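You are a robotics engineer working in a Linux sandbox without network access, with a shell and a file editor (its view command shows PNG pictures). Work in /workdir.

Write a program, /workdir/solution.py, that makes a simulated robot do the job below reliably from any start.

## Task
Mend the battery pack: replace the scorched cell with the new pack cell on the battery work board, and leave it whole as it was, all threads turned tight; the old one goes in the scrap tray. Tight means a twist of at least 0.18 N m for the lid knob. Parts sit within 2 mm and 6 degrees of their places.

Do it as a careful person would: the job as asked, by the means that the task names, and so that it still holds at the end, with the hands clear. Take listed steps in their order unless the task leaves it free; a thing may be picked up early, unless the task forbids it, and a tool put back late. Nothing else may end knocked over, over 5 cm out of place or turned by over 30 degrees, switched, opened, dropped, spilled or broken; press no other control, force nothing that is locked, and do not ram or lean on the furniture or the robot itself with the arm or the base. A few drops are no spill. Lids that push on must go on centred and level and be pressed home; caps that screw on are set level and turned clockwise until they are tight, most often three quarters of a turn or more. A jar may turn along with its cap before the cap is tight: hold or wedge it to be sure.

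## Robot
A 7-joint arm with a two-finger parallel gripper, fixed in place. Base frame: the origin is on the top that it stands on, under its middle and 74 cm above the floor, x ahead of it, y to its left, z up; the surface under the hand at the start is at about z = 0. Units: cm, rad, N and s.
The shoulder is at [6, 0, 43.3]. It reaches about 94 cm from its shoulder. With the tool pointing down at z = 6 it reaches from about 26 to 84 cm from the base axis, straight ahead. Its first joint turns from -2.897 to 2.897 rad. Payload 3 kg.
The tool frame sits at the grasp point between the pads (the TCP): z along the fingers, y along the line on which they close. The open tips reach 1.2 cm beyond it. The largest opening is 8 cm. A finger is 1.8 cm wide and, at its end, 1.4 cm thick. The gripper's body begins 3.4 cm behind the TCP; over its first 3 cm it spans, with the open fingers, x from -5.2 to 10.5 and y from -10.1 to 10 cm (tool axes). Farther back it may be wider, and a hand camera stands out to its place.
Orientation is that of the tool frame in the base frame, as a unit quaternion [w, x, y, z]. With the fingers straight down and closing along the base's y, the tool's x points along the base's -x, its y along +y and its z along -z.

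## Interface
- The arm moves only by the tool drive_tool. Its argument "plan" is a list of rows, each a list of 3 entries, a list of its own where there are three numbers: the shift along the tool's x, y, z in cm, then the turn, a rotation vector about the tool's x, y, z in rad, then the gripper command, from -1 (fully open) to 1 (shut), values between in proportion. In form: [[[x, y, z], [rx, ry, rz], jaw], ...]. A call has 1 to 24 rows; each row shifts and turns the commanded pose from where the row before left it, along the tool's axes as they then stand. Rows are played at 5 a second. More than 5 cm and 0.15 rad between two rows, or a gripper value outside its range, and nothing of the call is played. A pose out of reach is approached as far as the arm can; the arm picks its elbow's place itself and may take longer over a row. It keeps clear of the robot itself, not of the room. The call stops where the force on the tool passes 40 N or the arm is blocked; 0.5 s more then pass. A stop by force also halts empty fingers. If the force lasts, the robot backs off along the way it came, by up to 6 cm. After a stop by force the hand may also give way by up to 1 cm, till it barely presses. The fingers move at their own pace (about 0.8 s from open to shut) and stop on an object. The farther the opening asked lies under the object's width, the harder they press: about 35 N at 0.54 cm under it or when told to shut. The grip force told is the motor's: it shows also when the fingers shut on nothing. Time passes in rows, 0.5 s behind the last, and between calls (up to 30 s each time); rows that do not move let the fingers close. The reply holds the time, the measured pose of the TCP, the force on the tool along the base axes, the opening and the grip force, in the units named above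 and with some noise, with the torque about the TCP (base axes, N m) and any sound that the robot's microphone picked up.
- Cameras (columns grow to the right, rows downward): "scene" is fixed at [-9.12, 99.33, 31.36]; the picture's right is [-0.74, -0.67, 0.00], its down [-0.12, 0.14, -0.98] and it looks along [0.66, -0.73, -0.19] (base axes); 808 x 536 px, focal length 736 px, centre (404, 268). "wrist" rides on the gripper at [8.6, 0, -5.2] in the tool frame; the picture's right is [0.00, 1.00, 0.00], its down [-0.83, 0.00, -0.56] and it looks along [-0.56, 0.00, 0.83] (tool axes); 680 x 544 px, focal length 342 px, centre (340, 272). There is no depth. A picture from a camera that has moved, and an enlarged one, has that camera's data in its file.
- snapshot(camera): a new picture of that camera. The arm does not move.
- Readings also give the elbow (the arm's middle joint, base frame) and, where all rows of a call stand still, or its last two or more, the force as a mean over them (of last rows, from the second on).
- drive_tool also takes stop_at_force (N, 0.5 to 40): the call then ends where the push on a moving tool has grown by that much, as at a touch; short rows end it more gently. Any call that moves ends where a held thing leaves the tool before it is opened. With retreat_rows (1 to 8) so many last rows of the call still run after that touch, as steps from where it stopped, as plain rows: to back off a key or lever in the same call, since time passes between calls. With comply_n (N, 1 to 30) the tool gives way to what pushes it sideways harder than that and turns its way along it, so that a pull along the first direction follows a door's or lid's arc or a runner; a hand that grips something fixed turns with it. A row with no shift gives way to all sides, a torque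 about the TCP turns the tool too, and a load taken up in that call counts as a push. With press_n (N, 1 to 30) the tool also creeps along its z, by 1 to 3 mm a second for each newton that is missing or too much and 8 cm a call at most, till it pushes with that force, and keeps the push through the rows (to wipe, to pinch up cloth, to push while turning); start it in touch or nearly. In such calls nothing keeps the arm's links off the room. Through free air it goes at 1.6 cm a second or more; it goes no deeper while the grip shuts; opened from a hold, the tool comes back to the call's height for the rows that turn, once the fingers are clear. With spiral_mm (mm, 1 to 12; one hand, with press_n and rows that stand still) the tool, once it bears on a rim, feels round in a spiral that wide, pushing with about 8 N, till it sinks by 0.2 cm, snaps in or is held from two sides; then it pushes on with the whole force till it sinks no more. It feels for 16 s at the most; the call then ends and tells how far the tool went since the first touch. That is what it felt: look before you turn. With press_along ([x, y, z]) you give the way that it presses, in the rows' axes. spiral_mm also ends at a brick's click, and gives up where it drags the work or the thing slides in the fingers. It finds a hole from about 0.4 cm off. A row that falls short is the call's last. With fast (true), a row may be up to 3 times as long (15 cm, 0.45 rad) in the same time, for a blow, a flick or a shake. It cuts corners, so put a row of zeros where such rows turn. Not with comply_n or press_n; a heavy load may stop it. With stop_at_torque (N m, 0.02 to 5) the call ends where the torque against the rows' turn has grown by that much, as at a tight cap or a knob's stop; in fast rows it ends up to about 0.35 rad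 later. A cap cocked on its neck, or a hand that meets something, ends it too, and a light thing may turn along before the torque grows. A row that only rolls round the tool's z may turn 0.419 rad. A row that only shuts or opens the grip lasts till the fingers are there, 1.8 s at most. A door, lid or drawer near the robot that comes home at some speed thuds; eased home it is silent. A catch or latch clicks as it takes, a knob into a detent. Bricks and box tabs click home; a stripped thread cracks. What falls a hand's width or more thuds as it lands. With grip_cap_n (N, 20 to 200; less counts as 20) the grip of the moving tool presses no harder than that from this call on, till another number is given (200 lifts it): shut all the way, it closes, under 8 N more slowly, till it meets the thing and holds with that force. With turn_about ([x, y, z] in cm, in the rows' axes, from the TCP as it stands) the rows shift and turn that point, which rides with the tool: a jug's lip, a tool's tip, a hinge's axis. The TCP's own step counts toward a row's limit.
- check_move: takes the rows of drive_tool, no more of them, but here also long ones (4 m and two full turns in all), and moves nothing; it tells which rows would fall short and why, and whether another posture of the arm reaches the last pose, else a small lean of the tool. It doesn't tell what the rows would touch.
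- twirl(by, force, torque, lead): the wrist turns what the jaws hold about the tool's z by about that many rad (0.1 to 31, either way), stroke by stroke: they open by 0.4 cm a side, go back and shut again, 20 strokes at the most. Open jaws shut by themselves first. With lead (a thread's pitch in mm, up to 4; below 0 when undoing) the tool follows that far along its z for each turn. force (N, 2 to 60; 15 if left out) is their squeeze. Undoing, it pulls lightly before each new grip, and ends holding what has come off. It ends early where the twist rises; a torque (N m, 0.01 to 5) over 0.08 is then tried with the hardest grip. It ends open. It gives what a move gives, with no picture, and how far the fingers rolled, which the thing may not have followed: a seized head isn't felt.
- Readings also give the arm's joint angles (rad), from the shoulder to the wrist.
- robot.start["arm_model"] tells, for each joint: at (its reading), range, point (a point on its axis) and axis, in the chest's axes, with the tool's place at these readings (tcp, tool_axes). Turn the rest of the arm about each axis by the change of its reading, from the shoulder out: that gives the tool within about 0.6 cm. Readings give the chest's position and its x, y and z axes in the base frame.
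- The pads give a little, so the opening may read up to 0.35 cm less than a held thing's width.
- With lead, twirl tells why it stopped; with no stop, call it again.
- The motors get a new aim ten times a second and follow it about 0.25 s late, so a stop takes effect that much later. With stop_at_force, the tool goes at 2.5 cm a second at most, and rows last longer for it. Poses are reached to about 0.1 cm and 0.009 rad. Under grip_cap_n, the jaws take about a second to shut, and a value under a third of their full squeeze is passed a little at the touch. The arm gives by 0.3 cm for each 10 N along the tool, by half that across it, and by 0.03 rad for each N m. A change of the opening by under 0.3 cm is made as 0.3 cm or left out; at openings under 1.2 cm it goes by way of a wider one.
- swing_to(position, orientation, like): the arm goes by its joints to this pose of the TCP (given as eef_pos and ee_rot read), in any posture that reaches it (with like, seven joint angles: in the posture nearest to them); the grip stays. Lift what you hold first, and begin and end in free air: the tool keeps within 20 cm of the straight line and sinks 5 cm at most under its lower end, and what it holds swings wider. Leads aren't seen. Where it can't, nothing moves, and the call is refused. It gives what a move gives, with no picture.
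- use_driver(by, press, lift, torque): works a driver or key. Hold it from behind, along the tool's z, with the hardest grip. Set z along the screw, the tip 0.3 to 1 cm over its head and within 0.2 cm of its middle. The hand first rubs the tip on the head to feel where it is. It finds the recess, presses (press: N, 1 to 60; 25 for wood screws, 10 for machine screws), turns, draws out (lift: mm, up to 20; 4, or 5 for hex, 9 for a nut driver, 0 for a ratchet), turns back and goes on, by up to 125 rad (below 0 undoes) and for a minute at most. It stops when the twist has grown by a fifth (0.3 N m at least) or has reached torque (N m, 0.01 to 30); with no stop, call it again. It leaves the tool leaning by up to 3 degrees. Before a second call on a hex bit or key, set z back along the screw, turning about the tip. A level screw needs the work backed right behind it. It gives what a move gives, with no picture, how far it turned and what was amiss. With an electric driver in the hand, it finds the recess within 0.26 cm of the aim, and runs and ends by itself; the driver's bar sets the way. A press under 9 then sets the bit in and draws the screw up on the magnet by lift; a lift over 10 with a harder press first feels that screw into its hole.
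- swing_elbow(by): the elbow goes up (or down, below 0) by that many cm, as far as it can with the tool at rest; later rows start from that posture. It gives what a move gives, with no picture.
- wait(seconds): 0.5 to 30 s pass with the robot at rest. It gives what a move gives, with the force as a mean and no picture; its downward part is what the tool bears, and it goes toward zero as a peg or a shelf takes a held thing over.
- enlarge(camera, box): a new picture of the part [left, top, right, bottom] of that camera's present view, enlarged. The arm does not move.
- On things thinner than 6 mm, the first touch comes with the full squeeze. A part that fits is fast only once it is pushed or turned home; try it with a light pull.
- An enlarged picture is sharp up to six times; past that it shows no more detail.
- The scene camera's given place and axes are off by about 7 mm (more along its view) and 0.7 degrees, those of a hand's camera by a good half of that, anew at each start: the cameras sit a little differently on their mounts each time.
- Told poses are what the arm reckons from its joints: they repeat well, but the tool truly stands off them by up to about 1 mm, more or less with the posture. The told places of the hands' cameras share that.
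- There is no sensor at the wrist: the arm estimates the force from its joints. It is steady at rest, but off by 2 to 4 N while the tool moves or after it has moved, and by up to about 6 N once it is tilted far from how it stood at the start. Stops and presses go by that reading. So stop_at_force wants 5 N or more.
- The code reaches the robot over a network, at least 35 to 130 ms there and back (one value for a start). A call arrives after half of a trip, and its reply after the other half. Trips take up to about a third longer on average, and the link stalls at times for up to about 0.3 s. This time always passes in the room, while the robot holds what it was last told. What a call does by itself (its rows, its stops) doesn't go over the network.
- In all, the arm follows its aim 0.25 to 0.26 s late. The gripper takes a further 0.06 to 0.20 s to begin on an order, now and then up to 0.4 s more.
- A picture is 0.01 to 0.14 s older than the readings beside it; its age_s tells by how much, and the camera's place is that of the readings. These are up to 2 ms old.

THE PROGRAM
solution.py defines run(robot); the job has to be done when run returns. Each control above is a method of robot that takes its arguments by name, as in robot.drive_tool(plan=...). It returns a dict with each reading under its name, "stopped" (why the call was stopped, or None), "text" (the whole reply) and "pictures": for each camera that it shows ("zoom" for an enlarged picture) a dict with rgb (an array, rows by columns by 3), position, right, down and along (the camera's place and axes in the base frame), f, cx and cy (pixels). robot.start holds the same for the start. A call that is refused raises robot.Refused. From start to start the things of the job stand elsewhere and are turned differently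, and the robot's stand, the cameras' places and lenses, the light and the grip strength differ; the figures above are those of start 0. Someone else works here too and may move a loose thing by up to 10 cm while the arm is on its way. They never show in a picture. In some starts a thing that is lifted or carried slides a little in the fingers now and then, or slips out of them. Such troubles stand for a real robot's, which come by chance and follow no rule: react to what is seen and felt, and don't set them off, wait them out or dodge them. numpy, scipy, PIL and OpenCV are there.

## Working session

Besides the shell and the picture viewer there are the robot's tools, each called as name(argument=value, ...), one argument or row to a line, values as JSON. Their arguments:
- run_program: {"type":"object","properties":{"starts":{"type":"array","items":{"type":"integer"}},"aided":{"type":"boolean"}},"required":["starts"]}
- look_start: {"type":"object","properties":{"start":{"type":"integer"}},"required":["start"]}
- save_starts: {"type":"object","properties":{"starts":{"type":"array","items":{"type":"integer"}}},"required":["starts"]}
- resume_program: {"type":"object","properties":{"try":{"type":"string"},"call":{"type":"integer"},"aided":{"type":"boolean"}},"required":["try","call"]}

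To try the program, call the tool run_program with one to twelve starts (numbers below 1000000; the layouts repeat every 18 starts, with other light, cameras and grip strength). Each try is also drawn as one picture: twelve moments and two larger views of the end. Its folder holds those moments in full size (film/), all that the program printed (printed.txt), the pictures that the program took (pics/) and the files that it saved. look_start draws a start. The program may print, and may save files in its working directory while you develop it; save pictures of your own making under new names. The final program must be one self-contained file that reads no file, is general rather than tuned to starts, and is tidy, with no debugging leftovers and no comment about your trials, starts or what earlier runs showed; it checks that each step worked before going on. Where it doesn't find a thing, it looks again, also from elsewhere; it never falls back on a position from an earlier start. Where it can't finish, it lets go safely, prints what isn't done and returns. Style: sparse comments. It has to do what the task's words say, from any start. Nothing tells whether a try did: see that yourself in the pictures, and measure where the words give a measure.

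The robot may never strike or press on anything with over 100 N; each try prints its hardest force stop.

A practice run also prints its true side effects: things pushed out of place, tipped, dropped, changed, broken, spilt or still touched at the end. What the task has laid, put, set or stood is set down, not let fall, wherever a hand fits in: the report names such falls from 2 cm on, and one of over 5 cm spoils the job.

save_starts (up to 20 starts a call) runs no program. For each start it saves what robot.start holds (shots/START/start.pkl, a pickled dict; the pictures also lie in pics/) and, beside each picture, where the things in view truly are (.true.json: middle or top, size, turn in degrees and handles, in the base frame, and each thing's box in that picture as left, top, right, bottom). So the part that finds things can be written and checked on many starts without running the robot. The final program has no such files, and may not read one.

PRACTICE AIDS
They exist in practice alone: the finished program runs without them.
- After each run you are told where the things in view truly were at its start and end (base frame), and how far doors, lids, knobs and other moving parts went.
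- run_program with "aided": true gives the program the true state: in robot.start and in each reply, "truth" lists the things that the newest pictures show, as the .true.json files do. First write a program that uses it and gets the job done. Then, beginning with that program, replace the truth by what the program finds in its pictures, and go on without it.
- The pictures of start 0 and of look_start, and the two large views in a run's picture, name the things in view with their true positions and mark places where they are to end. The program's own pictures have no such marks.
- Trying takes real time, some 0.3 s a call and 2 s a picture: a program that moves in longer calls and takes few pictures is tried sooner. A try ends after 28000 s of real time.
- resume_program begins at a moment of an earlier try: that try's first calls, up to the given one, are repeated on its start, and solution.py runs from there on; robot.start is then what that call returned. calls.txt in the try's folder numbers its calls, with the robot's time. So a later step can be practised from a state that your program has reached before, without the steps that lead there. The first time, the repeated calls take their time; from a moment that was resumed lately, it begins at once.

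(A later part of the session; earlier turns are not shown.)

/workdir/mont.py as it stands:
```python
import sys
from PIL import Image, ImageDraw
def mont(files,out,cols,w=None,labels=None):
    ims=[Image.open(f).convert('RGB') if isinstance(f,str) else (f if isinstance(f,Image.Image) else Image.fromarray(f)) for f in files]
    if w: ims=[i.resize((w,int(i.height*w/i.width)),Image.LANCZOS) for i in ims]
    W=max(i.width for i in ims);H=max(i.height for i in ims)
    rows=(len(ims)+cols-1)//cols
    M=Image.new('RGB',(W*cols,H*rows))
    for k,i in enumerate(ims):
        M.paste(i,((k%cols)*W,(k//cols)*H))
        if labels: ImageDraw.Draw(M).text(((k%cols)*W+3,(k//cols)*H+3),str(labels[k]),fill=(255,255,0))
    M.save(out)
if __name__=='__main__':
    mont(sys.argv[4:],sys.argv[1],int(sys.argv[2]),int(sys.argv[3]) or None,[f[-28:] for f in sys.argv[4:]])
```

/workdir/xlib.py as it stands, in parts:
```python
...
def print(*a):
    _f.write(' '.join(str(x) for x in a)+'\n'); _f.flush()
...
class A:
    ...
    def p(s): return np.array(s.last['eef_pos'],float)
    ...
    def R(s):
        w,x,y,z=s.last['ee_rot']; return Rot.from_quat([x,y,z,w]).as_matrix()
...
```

View /workdir/v/a.png

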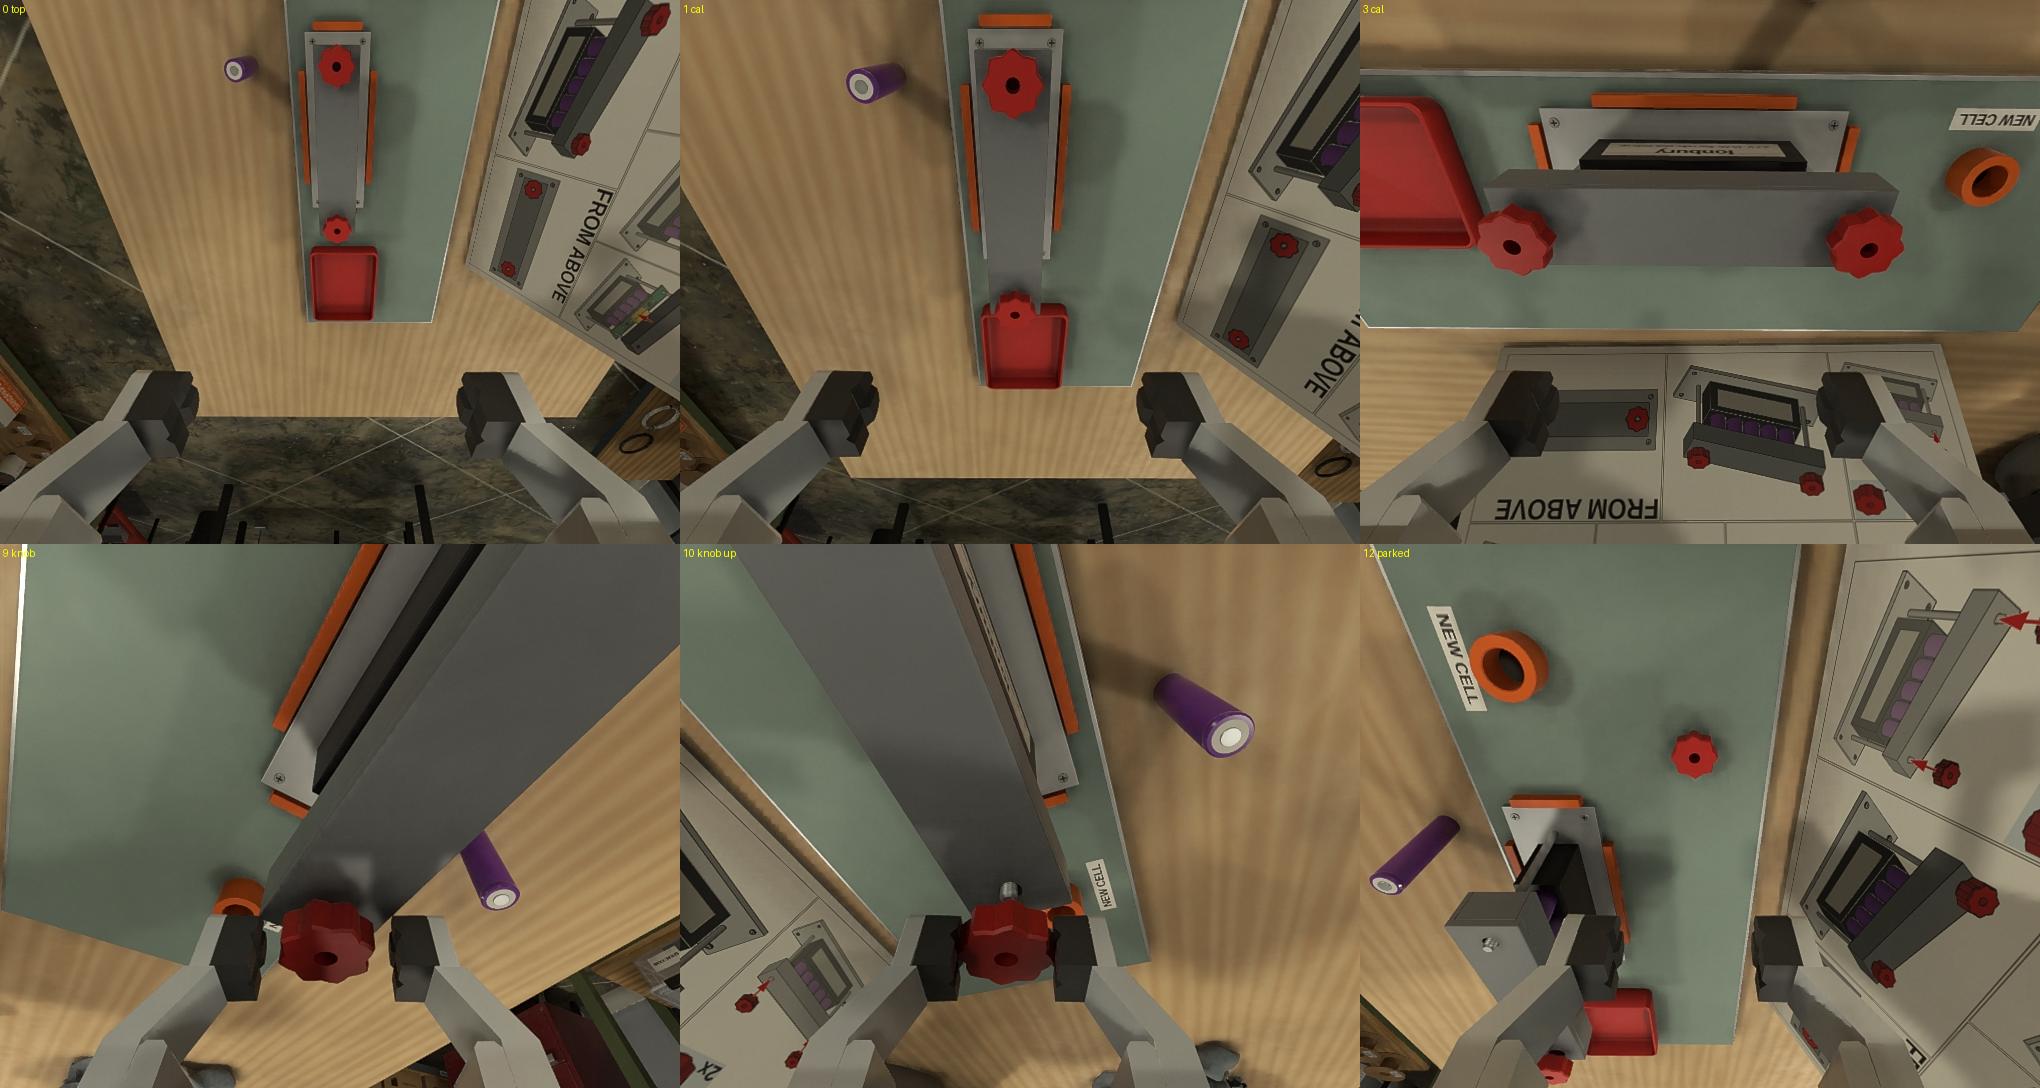

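View /workdir/v/b.png

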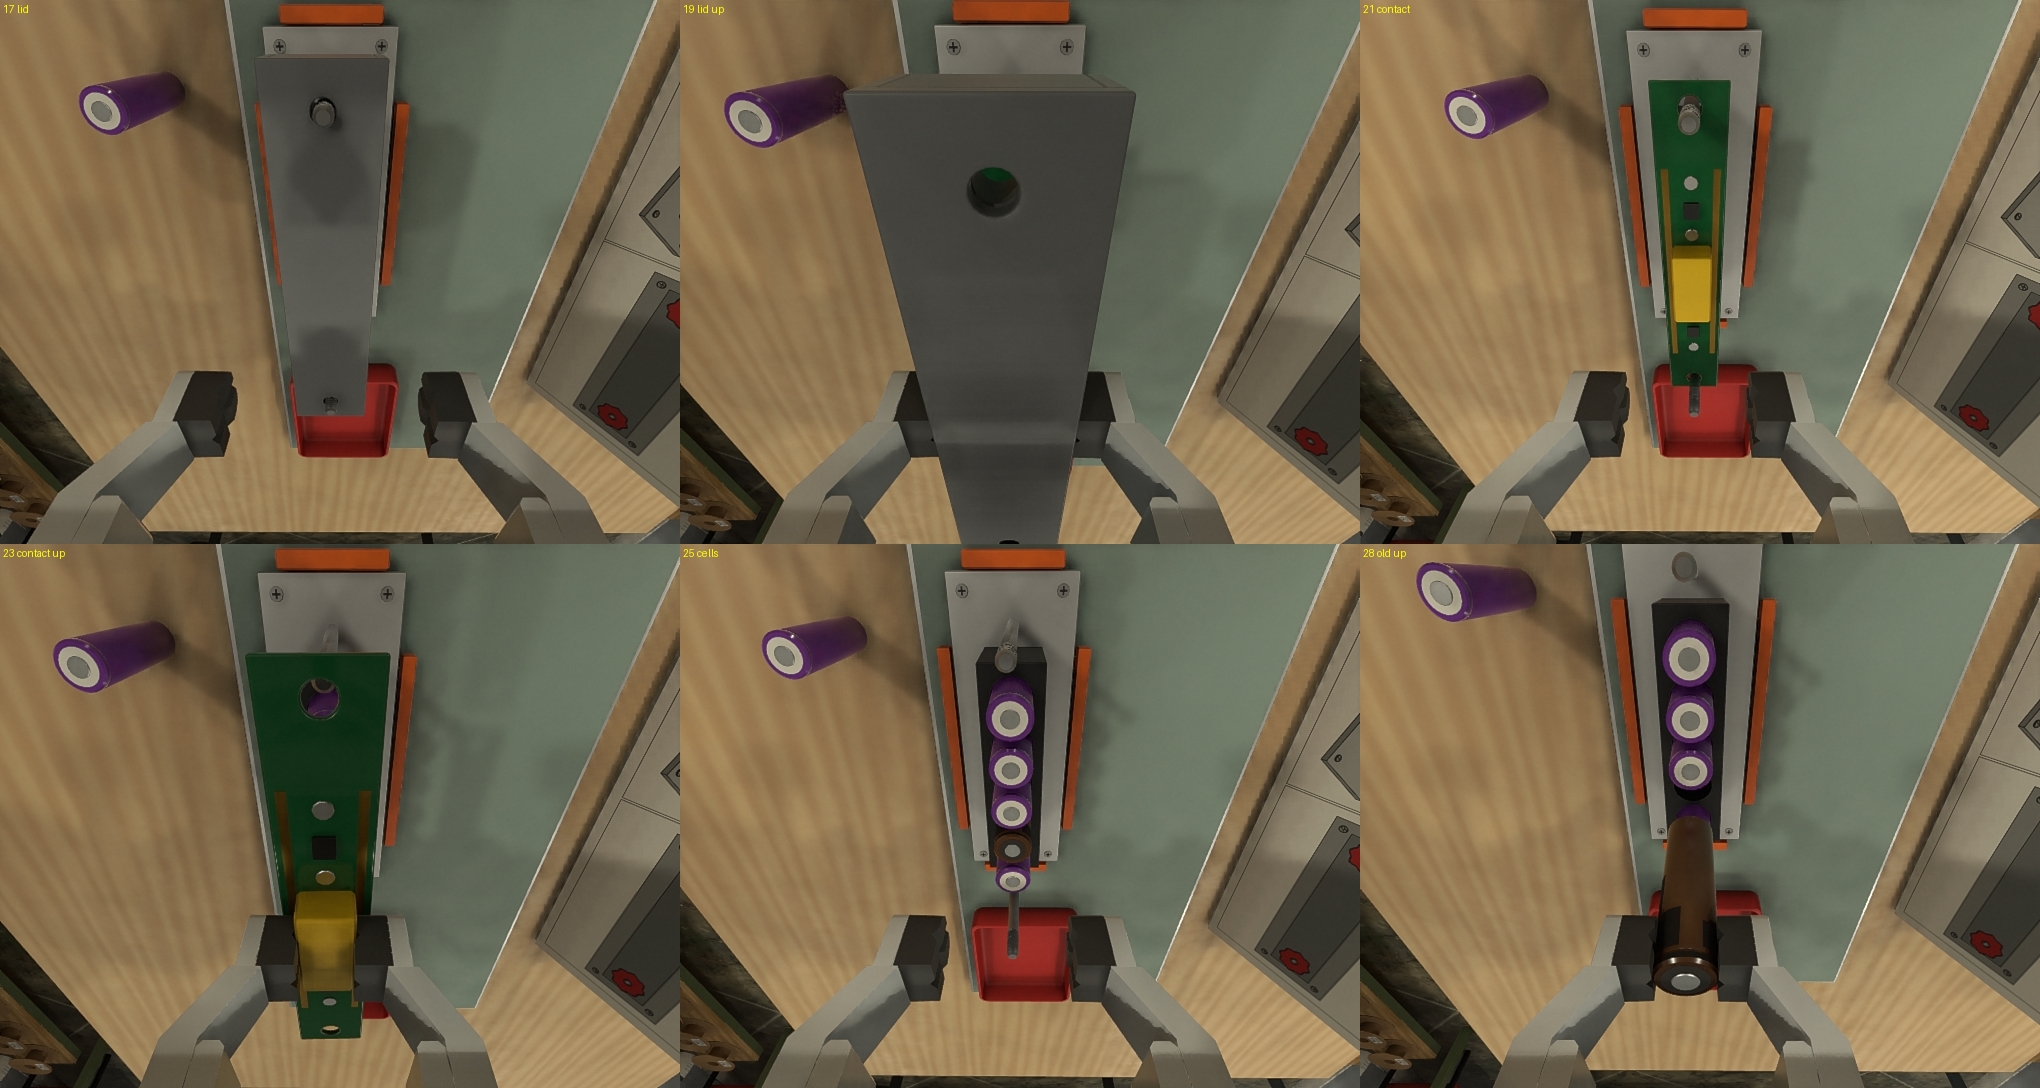

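View /workdir/v/c.png

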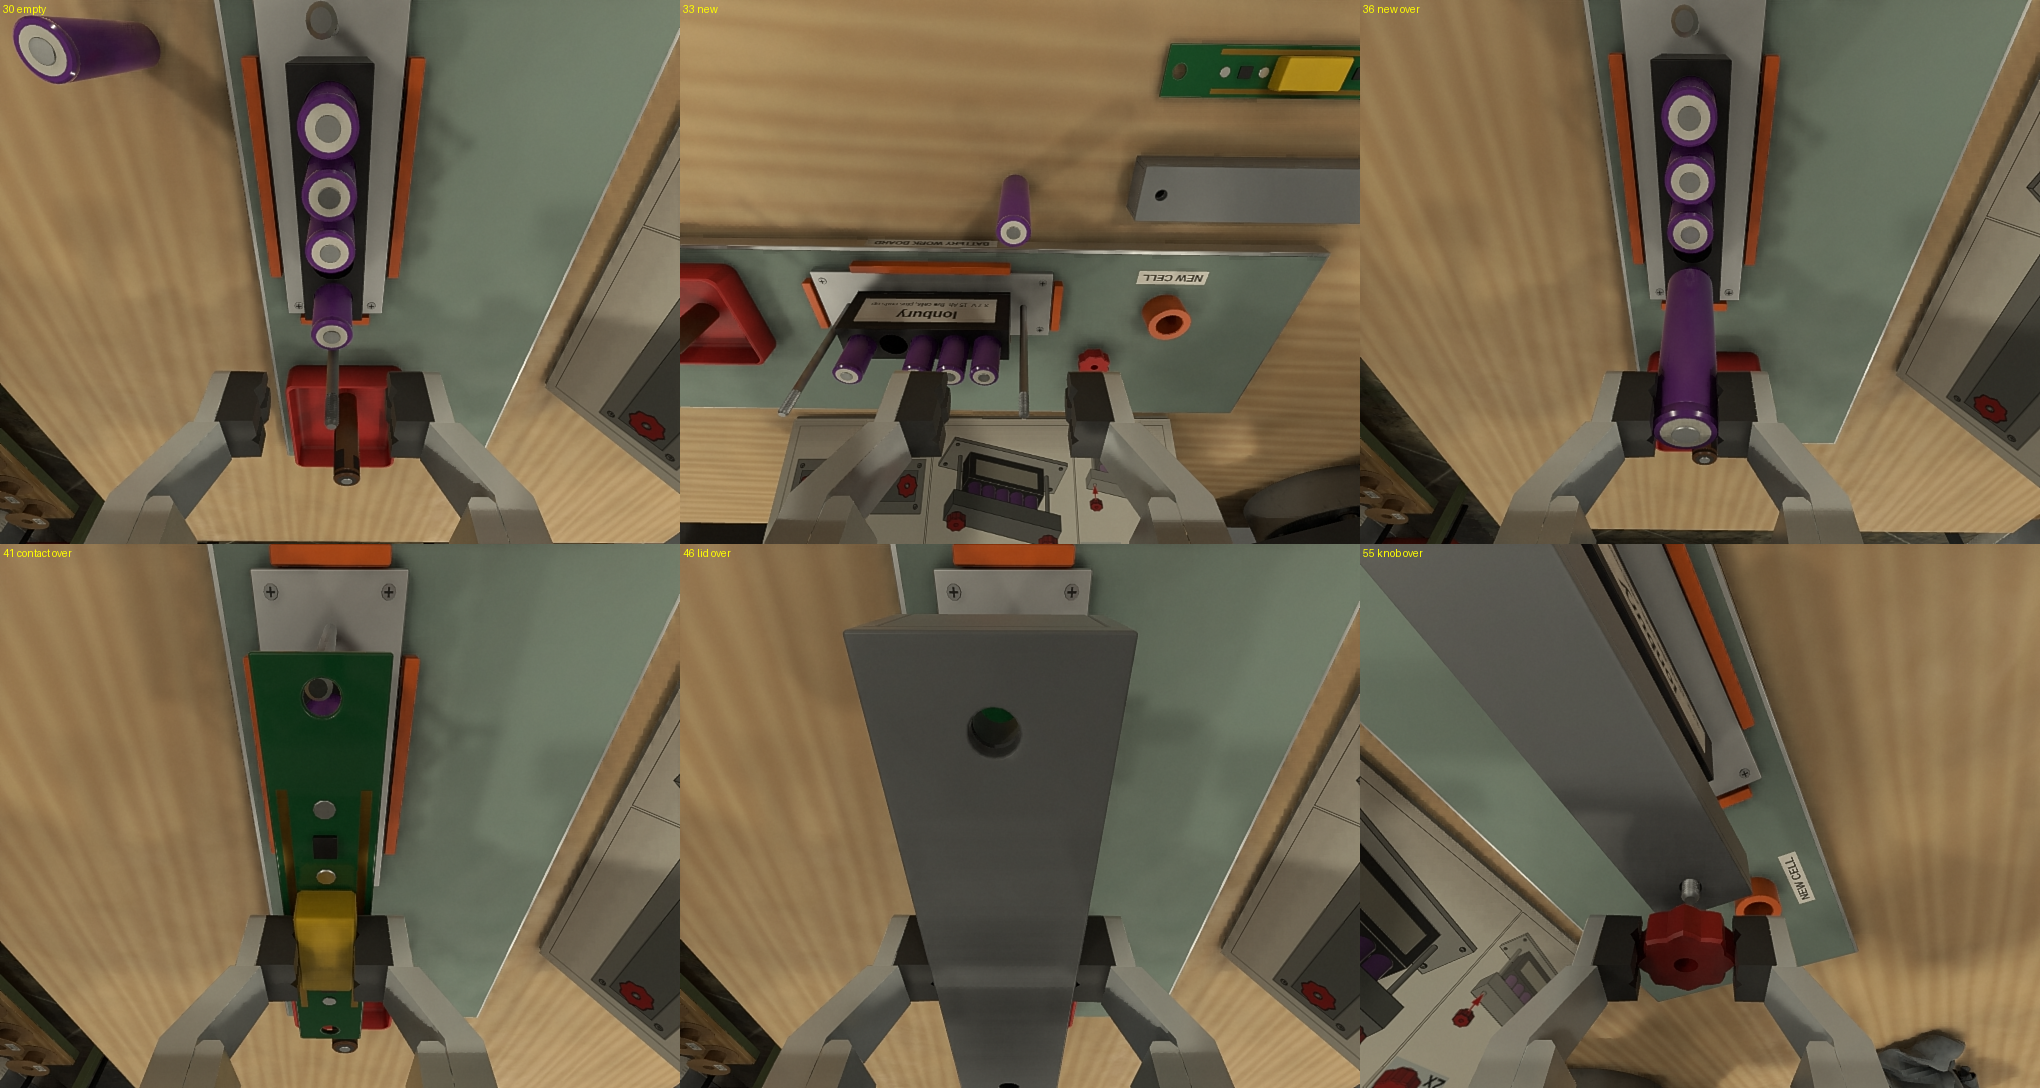

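```bash
cd /workdir; python3 - <<'E'
import pickle,numpy as np
from mont import mont
S=[pickle.load(open(f'shots/{i}/start.pkl','rb')) for i in range(18)]
mont([s['pictures']['scene']['rgb'] for s in S],'v/a.png',5,400,list(range(18)))
print(S[0].keys()); print(S[0]['arm_model'])
E
```

```text
dict_keys(['stopped', 'text', 'time', 'eef_pos', 'ee_rot', 'force', 'ft_torque', 'grip_width', 'grip_force', 'joint angles', 'elbow', 'chest position', 'chest axes', 'pictures', 'arm_model'])
{'at': [1.19747, -0.04468, 0.01745, 2.40786, 0.00105, 0.77859, 1.21318], 'range': [[-2.86234, 2.86234], [-1.72788, 1.72788], [-2.86234, 2.86234], [0.10472, 3.03687], [-2.86234, 2.86234], [-0.57596, 3.12414], [-3.64774, 2.07694]], 'point': [[6.0, 0.0, 0.0], [6.0, 0.0, 0.0], [5.48, -1.32, 31.57], [8.36, 6.41, 31.94], [19.81, 37.18, 10.39], [19.81, 37.18, 10.39], [22.89, 45.43, -0.31]], 'axis': [[0.0, 0.0, 1.0], [-0.9311, 0.3648, 0.0], [-0.0163, -0.0417, 0.999], [-0.9373, 0.3484, -0.0008], [0.2452, 0.658, -0.712], [-0.9371, 0.3492, 0.0], [0.0, -0.0001, -1.0]], 'slides': [False, False, False, False, False, False, False], 'tcp': [22.89, 45.43, -10.31], 'tool_axes': [[-1.0, -0.0009, 0.0], [-0.0009, 1.0, -0.0001], [0.0, -0.0001, -1.0]]}
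```

View /workdir/v/a.png

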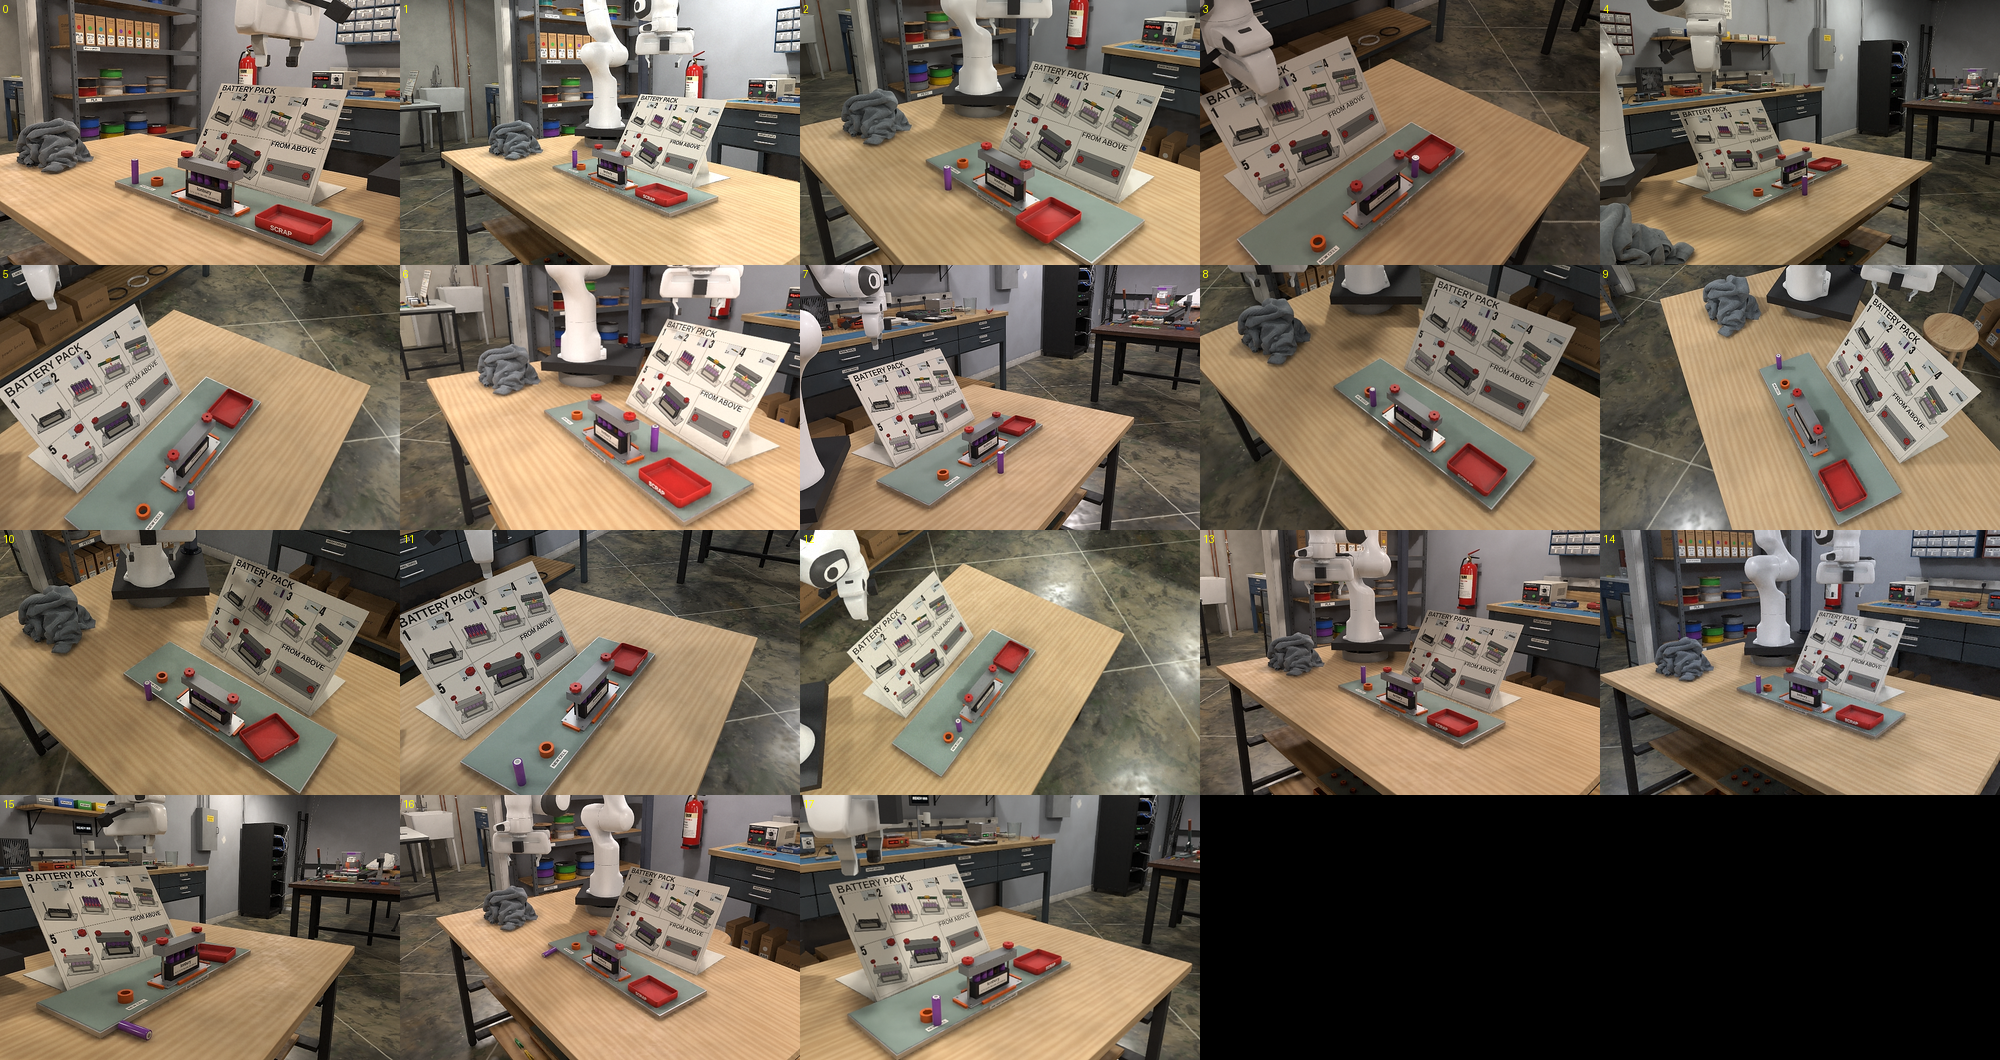

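```bash
cd /workdir; cat > dv.py <<'E'
import pickle,numpy as np,cv2
from mont import mont
from scipy.spatial.transform import Rotation as Rot
RUNS=['007_start4','007_start6','007_start7','007_start22','007_start24','007_start25','006_start3','006_start6']
def load(r): return pickle.load(open(f'runs/{r}/log.pkl','rb'))
def crop(im,u,v,h,s=4):
    M=np.array([[1/s,0,u-h],[0,1/s,v-h]],float)
    return cv2.warpAffine(im,M,(int(2*h*s),int(2*h*s)),flags=cv2.INTER_CUBIC|cv2.WARP_INVERSE_MAP)
E
python3 - <<'E'
from dv import *
for r in RUNS:
    L=load(r); e=L[1]; p=e['pic']
    Rc=np.array([p['right'],p['down'],p['along']]).T
    print(r,len(L),p['f'],p['cx'],p['cy'],p['position'],p['right'],(e['R'].T@(np.array(p['position'])-e['p'])).round(3),(e['R'].T@Rc)[:,2].round(4),p['rgb'].shape,p['rgb'].dtype)
L=load(RUNS[0]); print({k:v for k,v in L[32]['pic'].items() if k!='rgb'})
ims=[crop(L[1]['pic']['rgb'],333,75,62,4),crop(L[3]['pic']['rgb'],505,243,62,4),crop(L[10]['pic']['rgb'],328,400,62,4),crop(L[12]['pic']['rgb'],335,211,31,8),
crop(L[25]['pic']['rgb'],330,70,62,4),crop(L[25]['pic']['rgb'],330,190,62,4),crop(L[36]['pic']['rgb'],328,410,62,4),crop(L[17]['pic']['rgb'],328,85,70,496/140)]
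mont(ims,'v/a.png',4)
E
```

```text
007_start4 59 342.2 340.0 272.0 [58.16  3.2  29.18] [-0.7055  0.7087  0.0012] [ 8.625 -0.076 -5.141] [-0.5623 -0.0016  0.827 ] (544, 680, 3) uint8
007_start6 63 342.2 340.0 272.0 [47.37 13.8  29.16] [-7.049e-01  7.093e-01 -7.000e-04] [ 8.681e+00  6.000e-03 -5.156e+00] [-0.5627 -0.001   0.8266] (544, 680, 3) uint8
007_start7 36 342.2 340.0 272.0 [47.56 13.84 29.04] [-7.064e-01  7.078e-01  5.000e-04] [ 8.63  -0.036 -5.087] [-0.5639 -0.002   0.8258] (544, 680, 3) uint8
007_start22 54 342.2 340.0 272.0 [58.15  3.24 29.08] [-0.7076  0.7067  0.001 ] [ 8.602e+00 -7.000e-03 -5.137e+00] [-5.623e-01 -6.000e-04  8.269e-01] (544, 680, 3) uint8
007_start24 59 342.2 340.0 272.0 [47.51 13.85 29.11] [-0.707   0.7072  0.0035] [ 8.573  0.019 -5.107] [-0.5609  0.0021  0.8278] (544, 680, 3) uint8
007_start25 64 342.2 340.0 272.0 [47.46 13.77 29.2 ] [-0.7038  0.7104  0.003 ] [ 8.699 -0.068 -5.118] [-0.563  -0.0016  0.8265] (544, 680, 3) uint8
006_start3 23 342.2 340.0 272.0 [ 53.35 -23.76  29.17] [ 0.0016  1.     -0.0029] [ 8.71   0.053 -5.163] [-0.5623 -0.0022  0.8269] (544, 680, 3) uint8
006_start6 23 342.2 340.0 272.0 [47.38 13.86 29.25] [-0.7044  0.7098 -0.0023] [ 8.697  0.031 -5.167] [-5.626e-01 -8.000e-04  8.267e-01] (544, 680, 3) uint8
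{'position': array([65.28, 10.39, 19.12]), 'right': array([-0.7071,  0.7072, -0.0011]), 'down': array([0.5851, 0.586 , 0.5605]), 'along': array([ 0.397 ,  0.3957, -0.8281]), 'f': 1163.4, 'cx': 340.0, 'cy': 924.8, 'age_s': 0.076}
```

View /workdir/v/a.png

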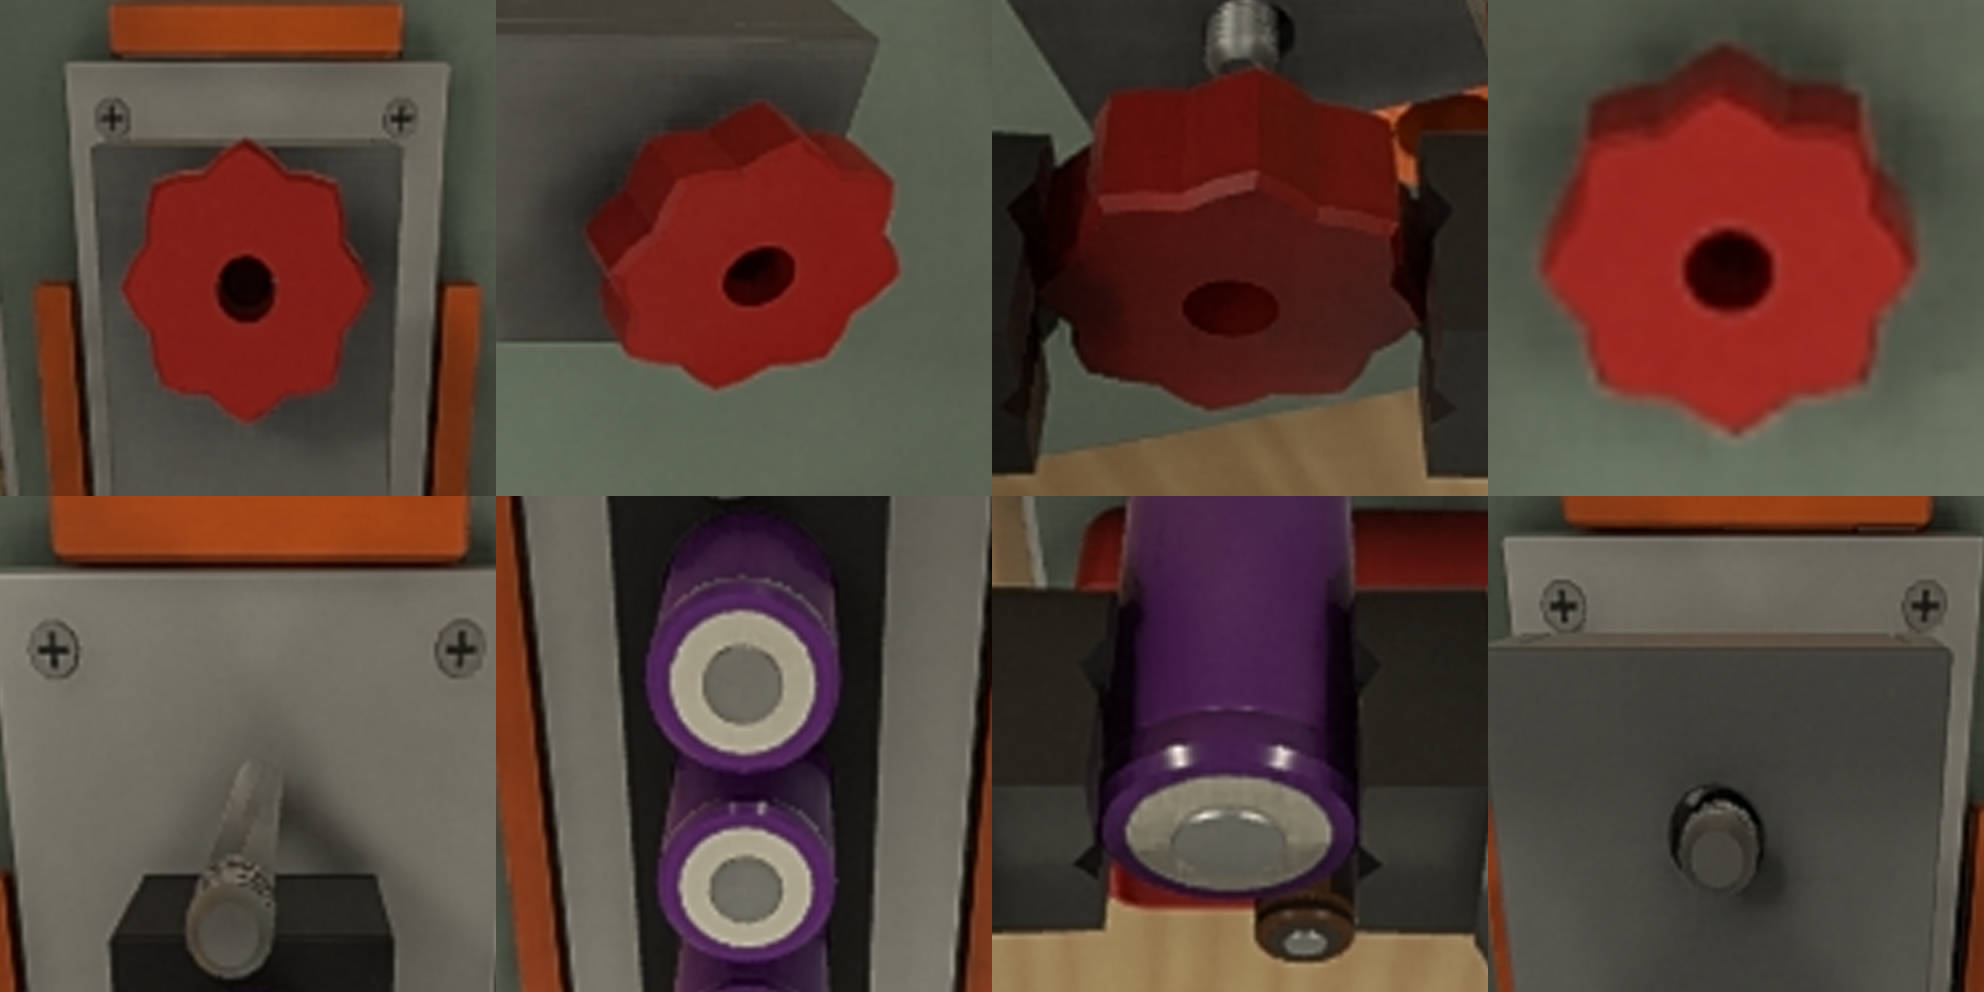

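```bash
cd /workdir; python3 - <<'E'
from dv import *
np.set_printoptions(suppress=True,linewidth=200)
for r in RUNS[:3]:
    L=load(r); T=[];
    for e in L:
        p=e['pic']
        if p['rgb'].shape[1]!=680: continue
        Rc=np.array([p['right'],p['down'],p['along']]).T
        M=e['R'].T@Rc
        if not T: M0=M
        T.append(np.r_[e['R'].T@(p['position']-e['p']),Rot.from_matrix(M@M0.T).as_rotvec()*1000,p['age_s']])
    T=np.array(T); print(r,T.mean(0).round(3),T.std(0).round(3))
    if r==RUNS[0]: print(T[:24].round(3))
for i in range(6):
    s=pickle.load(open(f'shots/{i}/start.pkl','rb')); p=s['pictures']['wrist']; w,x,y,z=s['ee_rot']; R=Rot.from_quat([x,y,z,w]).as_matrix()
    print(R.T@(p['position']-np.array(s['eef_pos'])), R.T@p['along'],R.T@p['right'],s['ee_rot'])
E
grep -m3 -n "eef_pos\|ee_rot" runs/007_start4/printed.txt | head; head -c 600 runs/007_start4/calls.txt
```

```text
007_start4 [ 8.65  -0.04  -5.132 -0.615 -1.787 -0.065  0.077] [0.034 0.065 0.019 0.743 1.165 0.991 0.01 ]
[[ 8.63  -0.094 -5.127 -0.     0.    -0.     0.078]
 [ 8.625 -0.076 -5.141  0.628 -1.603 -0.401  0.094]
 [ 8.696 -0.024 -5.143  0.15  -0.738  1.621  0.087]
 [ 8.649  0.128 -5.147 -0.672 -2.302  2.413  0.064]
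 [ 8.599 -0.01  -5.085 -0.528 -3.828  2.586  0.085]
 [ 8.583  0.069 -5.144 -0.277 -0.552  0.408  0.073]
 [ 8.667  0.063 -5.156 -0.526 -3.033  0.261  0.093]
 [ 8.66  -0.093 -5.128  0.278 -2.421 -0.265  0.069]
 [ 8.643 -0.095 -5.161 -1.8   -2.467  0.072  0.092]
 [ 8.577  0.094 -5.167 -0.968 -1.649  0.74   0.092]
 [ 8.64   0.067 -5.125 -1.269 -1.602 -0.619  0.084]
 [ 8.645 -0.076 -5.103 -1.511 -1.838  0.353  0.088]
 [ 8.641 -0.095 -5.15   0.022 -1.339 -0.057  0.068]
 [ 8.622 -0.077 -5.114 -0.135 -1.89   0.149  0.068]
 [ 8.662 -0.059 -5.12   0.089 -0.925  0.173  0.072]
 [ 8.648 -0.059 -5.14   0.04  -1.637  0.451  0.089]
 [ 8.638 -0.069 -5.093 -1.371 -2.839  0.215  0.074]
 [ 8.68  -0.097 -5.133 -1.32  -2.917 -0.261  0.065]
 [ 8.652 -0.067 -5.153 -1.116 -3.006  1.038  0.084]
 [ 8.673 -0.076 -5.123 -1.439 -2.384  0.02   0.069]
 [ 8.646 -0.07  -5.096 -0.119 -0.443 -0.094  0.085]
 [ 8.645 -0.104 -5.123 -0.491 -0.676  0.208  0.09 ]
 [ 8.659 -0.076 -5.153 -0.706 -1.473 -0.409  0.087]
 [ 8.64  -0.086 -5.137 -0.531 -3.003 -1.159  0.062]]
007_start6 [ 8.665 -0.005 -5.144 -0.678 -0.304  0.256  0.04 ] [0.06  0.03  0.02  1.208 1.054 0.699 0.009]
007_start7 [ 8.634 -0.036 -5.134  0.62  -0.393 -1.144  0.038] [0.041 0.059 0.022 1.022 1.802 0.97  0.009]
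[ 8.62012276 -0.05275988 -5.14      ] [-0.56229888 -0.0011246   0.8269    ] [-0.0006     1.0000008  0.0009   ] [0.0, -0.001, 1.0, 0.0]
[ 8.61018278 -0.08277982 -5.16      ] [-0.56139688 -0.0021228   0.8276    ] [-0.0028     0.9999964  0.0005   ] [0.0, -0.001, 1.0, 0.0]
[ 8.76997268 -0.01731995 -5.11002732] [-0.56210033 -0.00043     0.82709967] [-0.0002     1.0000038  0.0003   ] [0.0, 0.001, 1.0, 0.001]
[ 8.66036538  0.02268963 -5.14268963] [-0.56275955 -0.00197614  0.82667614] [0.0005944  1.00000081 0.00279919] [-0.001, 0.001, 1.0, 0.0]
[ 8.63006274 -0.02273994 -5.15      ] [-0.56159768 -0.0017232   0.8274    ] [-0.0021     0.9999978  0.0008   ] [0.0, -0.001, 1.0, 0.0]
[ 8.65  0.11 -5.11] [-0.5628 -0.0008  0.8265] [-0.0004  1.      0.0006] [0.0, 0.0, 1.0, 0.0]
1 1.3 s drive_tool
2 4.8 s drive_tool
3 4.8 s snapshot
4 6.9 s drive_tool
5 6.9 s snapshot
6 7.0 s enlarge
7 10.0 s drive_tool
8 10.0 s snapshot
9 10.1 s enlarge
10 13.2 s drive_tool
11 13.2 s snapshot
12 13.3 s enlarge
13 18.7 s drive_tool
14 21.5 s drive_tool
15 21.6 s snapshot
16 21.6 s enlarge
17 23.8 s drive_tool
18 24.9 s drive_tool
19 25.0 s snapshot
20 28.8 s drive_tool
21 32.5 s drive_tool
22 36.4 s drive_tool
23 40.5 s drive_tool
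24 44.3 s drive_tool
25 48.0 s drive_tool
26 51.8 s drive_tool
27 55.5 s drive_tool
28 59.5 s drive_tool
29 60.6 s drive_tool
30 60.7 s snapshot
31 61.4 s d
```

```bash
cd /workdir; python3 - <<'E'
from dv import *
np.set_printoptions(suppress=True,linewidth=200)
al=np.array([-.5623,0,.8269]); al/=np.linalg.norm(al); ri=np.array([0,1.,0]); M0=np.array([ri,np.cross(al,ri),al]).T
for r in RUNS:
    L=load(r); A=[];y=[];W=[]
    for e in L:
        p=e['pic']
        if p['rgb'].shape[1]!=680: continue
        Rc=np.array([p['right'],p['down'],p['along']]).T; Rt=Rc@M0.T
        A.append(np.c_[Rt[:2,:2],np.eye(2)]); y.append((p['position']-e['p'])[:2]); W.append(np.r_[Rot.from_matrix(e['R']@Rt.T).as_rotvec()*1000,(Rt.T@(p['position']-e['p']))[2]])
    A=np.vstack(A);y=np.hstack(y); s=np.linalg.lstsq(A,y,rcond=None)[0]; W=np.array(W)
    print(r,s.round(3),(y-A@s).std().round(3),W.mean(0).round(2),W.std(0).round(2))
E
```

```text
007_start4 [ 8.646 -0.012  0.053 -0.051] 0.024 [ 0.24  0.24  1.22 -5.13] [1.   0.91 0.99 0.02]
007_start6 [ 8.633 -0.    -0.046 -0.048] 0.02 [ 0.28  1.29  0.7  -5.15] [0.78 0.88 0.7  0.02]
007_start7 [ 8.643 -0.001  0.069 -0.044] 0.019 [-0.79  1.55  1.06 -5.14] [0.93 1.11 0.97 0.02]
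007_start22 [8.641 0.003 0.059 0.023] 0.019 [ 0.32  1.03  0.23 -5.14] [0.91 0.82 0.98 0.02]
007_start24 [8.64  0.01  0.041 0.052] 0.017 [-0.97 -1.17 -1.46 -5.13] [1.03 0.82 0.91 0.02]
007_start25 [ 8.645 -0.005  0.005 -0.069] 0.023 [ 0.91  1.18  0.52 -5.14] [0.99 0.82 0.99 0.02]
006_start3 [ 8.643 -0.    -0.049  0.04 ] 0.021 [ 2.01 -0.05  0.32 -5.15] [0.79 1.1  0.83 0.02]
006_start6 [ 8.629  0.004 -0.05  -0.048] 0.017 [ 0.52  1.27  0.33 -5.15] [0.69 0.77 0.56 0.02]
```

```bash
cd /workdir; python3 - <<'E'
from dv import *
np.set_printoptions(suppress=True,linewidth=200)
def pr(p,P):
    d=np.array(P,float)-p['position']; z=d@p['along']; return np.stack([p['cx']+p['f']*(d@p['right'])/z,p['cy']+p['f']*(d@p['down'])/z],-1)
def samp(p,P):
    u=pr(p,P).round().astype(int); H,W=p['rgb'].shape[:2]; ok=(u[:,0]>=0)&(u[:,0]<W)&(u[:,1]>=0)&(u[:,1]<H)
    return p['rgb'][u[ok,1],u[ok,0]].astype(float)
def hsv(c): return cv2.cvtColor(np.float32(c)[None,None]/255,cv2.COLOR_RGB2HSV)[0,0].round(2)
import json
G=np.mgrid[-1:1:9j,-1:1:9j].reshape(2,-1).T
def frame(tr):
    l=[t for t in tr if t['name']=='cell case'][0]; c=np.array(l['centre'])*[1,1,0]; R=Rot.from_euler('z',l['yaw'],degrees=True).as_matrix()
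    return lambda x,y,z,a,b: c+np.c_[x+a*G[:,0],y+b*G[:,1],np.full(len(G),z)]@R.T
print('wrist')
for r in RUNS:
    L=load(r); F=frame(L[0]['truth']); p=L[0]['pic']
    print(r,*[f"{n} {np.median(samp(p,F(*a)),0)} {hsv(np.median(samp(p,F(*a)),0))}" for n,a in dict(board=(0,10,1.4,8,3),wood=(0,-12,0,10,3),lid=(0,0,10.7,3,.8)).items()])
print('scene')
for i in range(18):
    s=pickle.load(open(f'shots/{i}/start.pkl','rb')); tr=json.load(open(f'shots/{i}/pics/000_scene.true.json')); tr=tr if isinstance(tr,list) else list(tr.values())[0]
    F=frame(tr); p=s['pictures']['scene']
    print(i,*[f"{n} {np.median(samp(p,F(*a)),0)} {hsv(np.median(samp(p,F(*a)),0))}" for n,a in dict(board=(-20,8,1.4,6,4),wood=(0,-14,0,10,3)).items()])
E
```

```text
wrist
007_start4 board [104. 115.  97.] [96.67  0.16  0.45] wood [136. 109.  73.] [34.29  0.46  0.53] lid [94. 93. 85.] [53.33  0.1   0.37]
007_start6 board [154. 164. 153.] [114.55   0.07   0.64] wood [233. 193. 147.] [32.09  0.37  0.91] lid [159. 154. 153.] [10.    0.04  0.62]
007_start7 board [128. 138. 122.] [97.5   0.12  0.54] wood [192. 155. 112.] [32.25  0.42  0.75] lid [129. 125. 121.] [30.    0.06  0.51]
007_start22 board [117. 118. 103.] [64.    0.13  0.46] wood [161. 121.  85.] [28.42  0.47  0.63] lid [108.  97.  93.] [16.    0.14  0.42]
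007_start24 board [105. 122. 118.] [165.88   0.14   0.48] wood [154. 133. 102.] [35.77  0.34  0.6 ] lid [102. 107. 113.] [212.73   0.1    0.44]
007_start25 board [144. 148. 130.] [73.33  0.12  0.58] wood [197. 155. 107.] [32.    0.46  0.77] lid [140. 132. 124.] [30.    0.11  0.55]
006_start3 board [112. 126. 118.] [145.71   0.11   0.49] wood [170. 142. 106.] [33.75  0.38  0.67] lid [111. 112. 114.] [220.     0.03   0.45]
006_start6 board [154. 164. 152.] [110.     0.07   0.64] wood [233. 193. 147.] [32.09  0.37  0.91] lid [159. 154. 153.] [10.    0.04  0.62]
sceneTraceback (most recent call last):
  File "<stdin>", line 21, in <module>
  File "<stdin>", line 12, in frame
TypeError: 'float' object is not iterable
```

```bash
cd /workdir; python3 - <<'E'
from dv import *
ims=[]
for r,i in [('007_start4',2),('007_start4',4),('007_start7',2),('007_start7',4),('007_start25',6),('007_start25',8)]:
    e=load(r)[i]; p=e['pic']; im=p['rgb'].copy()
    def pr(P):
        d=np.array(P,float)-p['position']; z=d@p['along']; return np.stack([p['cx']+p['f']*(d@p['right'])/z,p['cy']+p['f']*(d@p['down'])/z],-1)
    def line(a,b,c): 
        u=pr(e['p']+np.array([a,b])@e['R'].T).astype(int); cv2.line(im,tuple(u[0]),tuple(u[1]),c,1)
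    for z in (0,-3.4,-6.4):
        line([-5.2,0,z],[10.5,0,z],(255,0,0)); line([0,-10,z],[0,10,z],(0,255,0))
    line([0,0,1.2],[0,0,-12],(0,0,255))
    ims.append(im)
mont(ims,'v/a.png',3,660)
E
```

```text
(no output)
```

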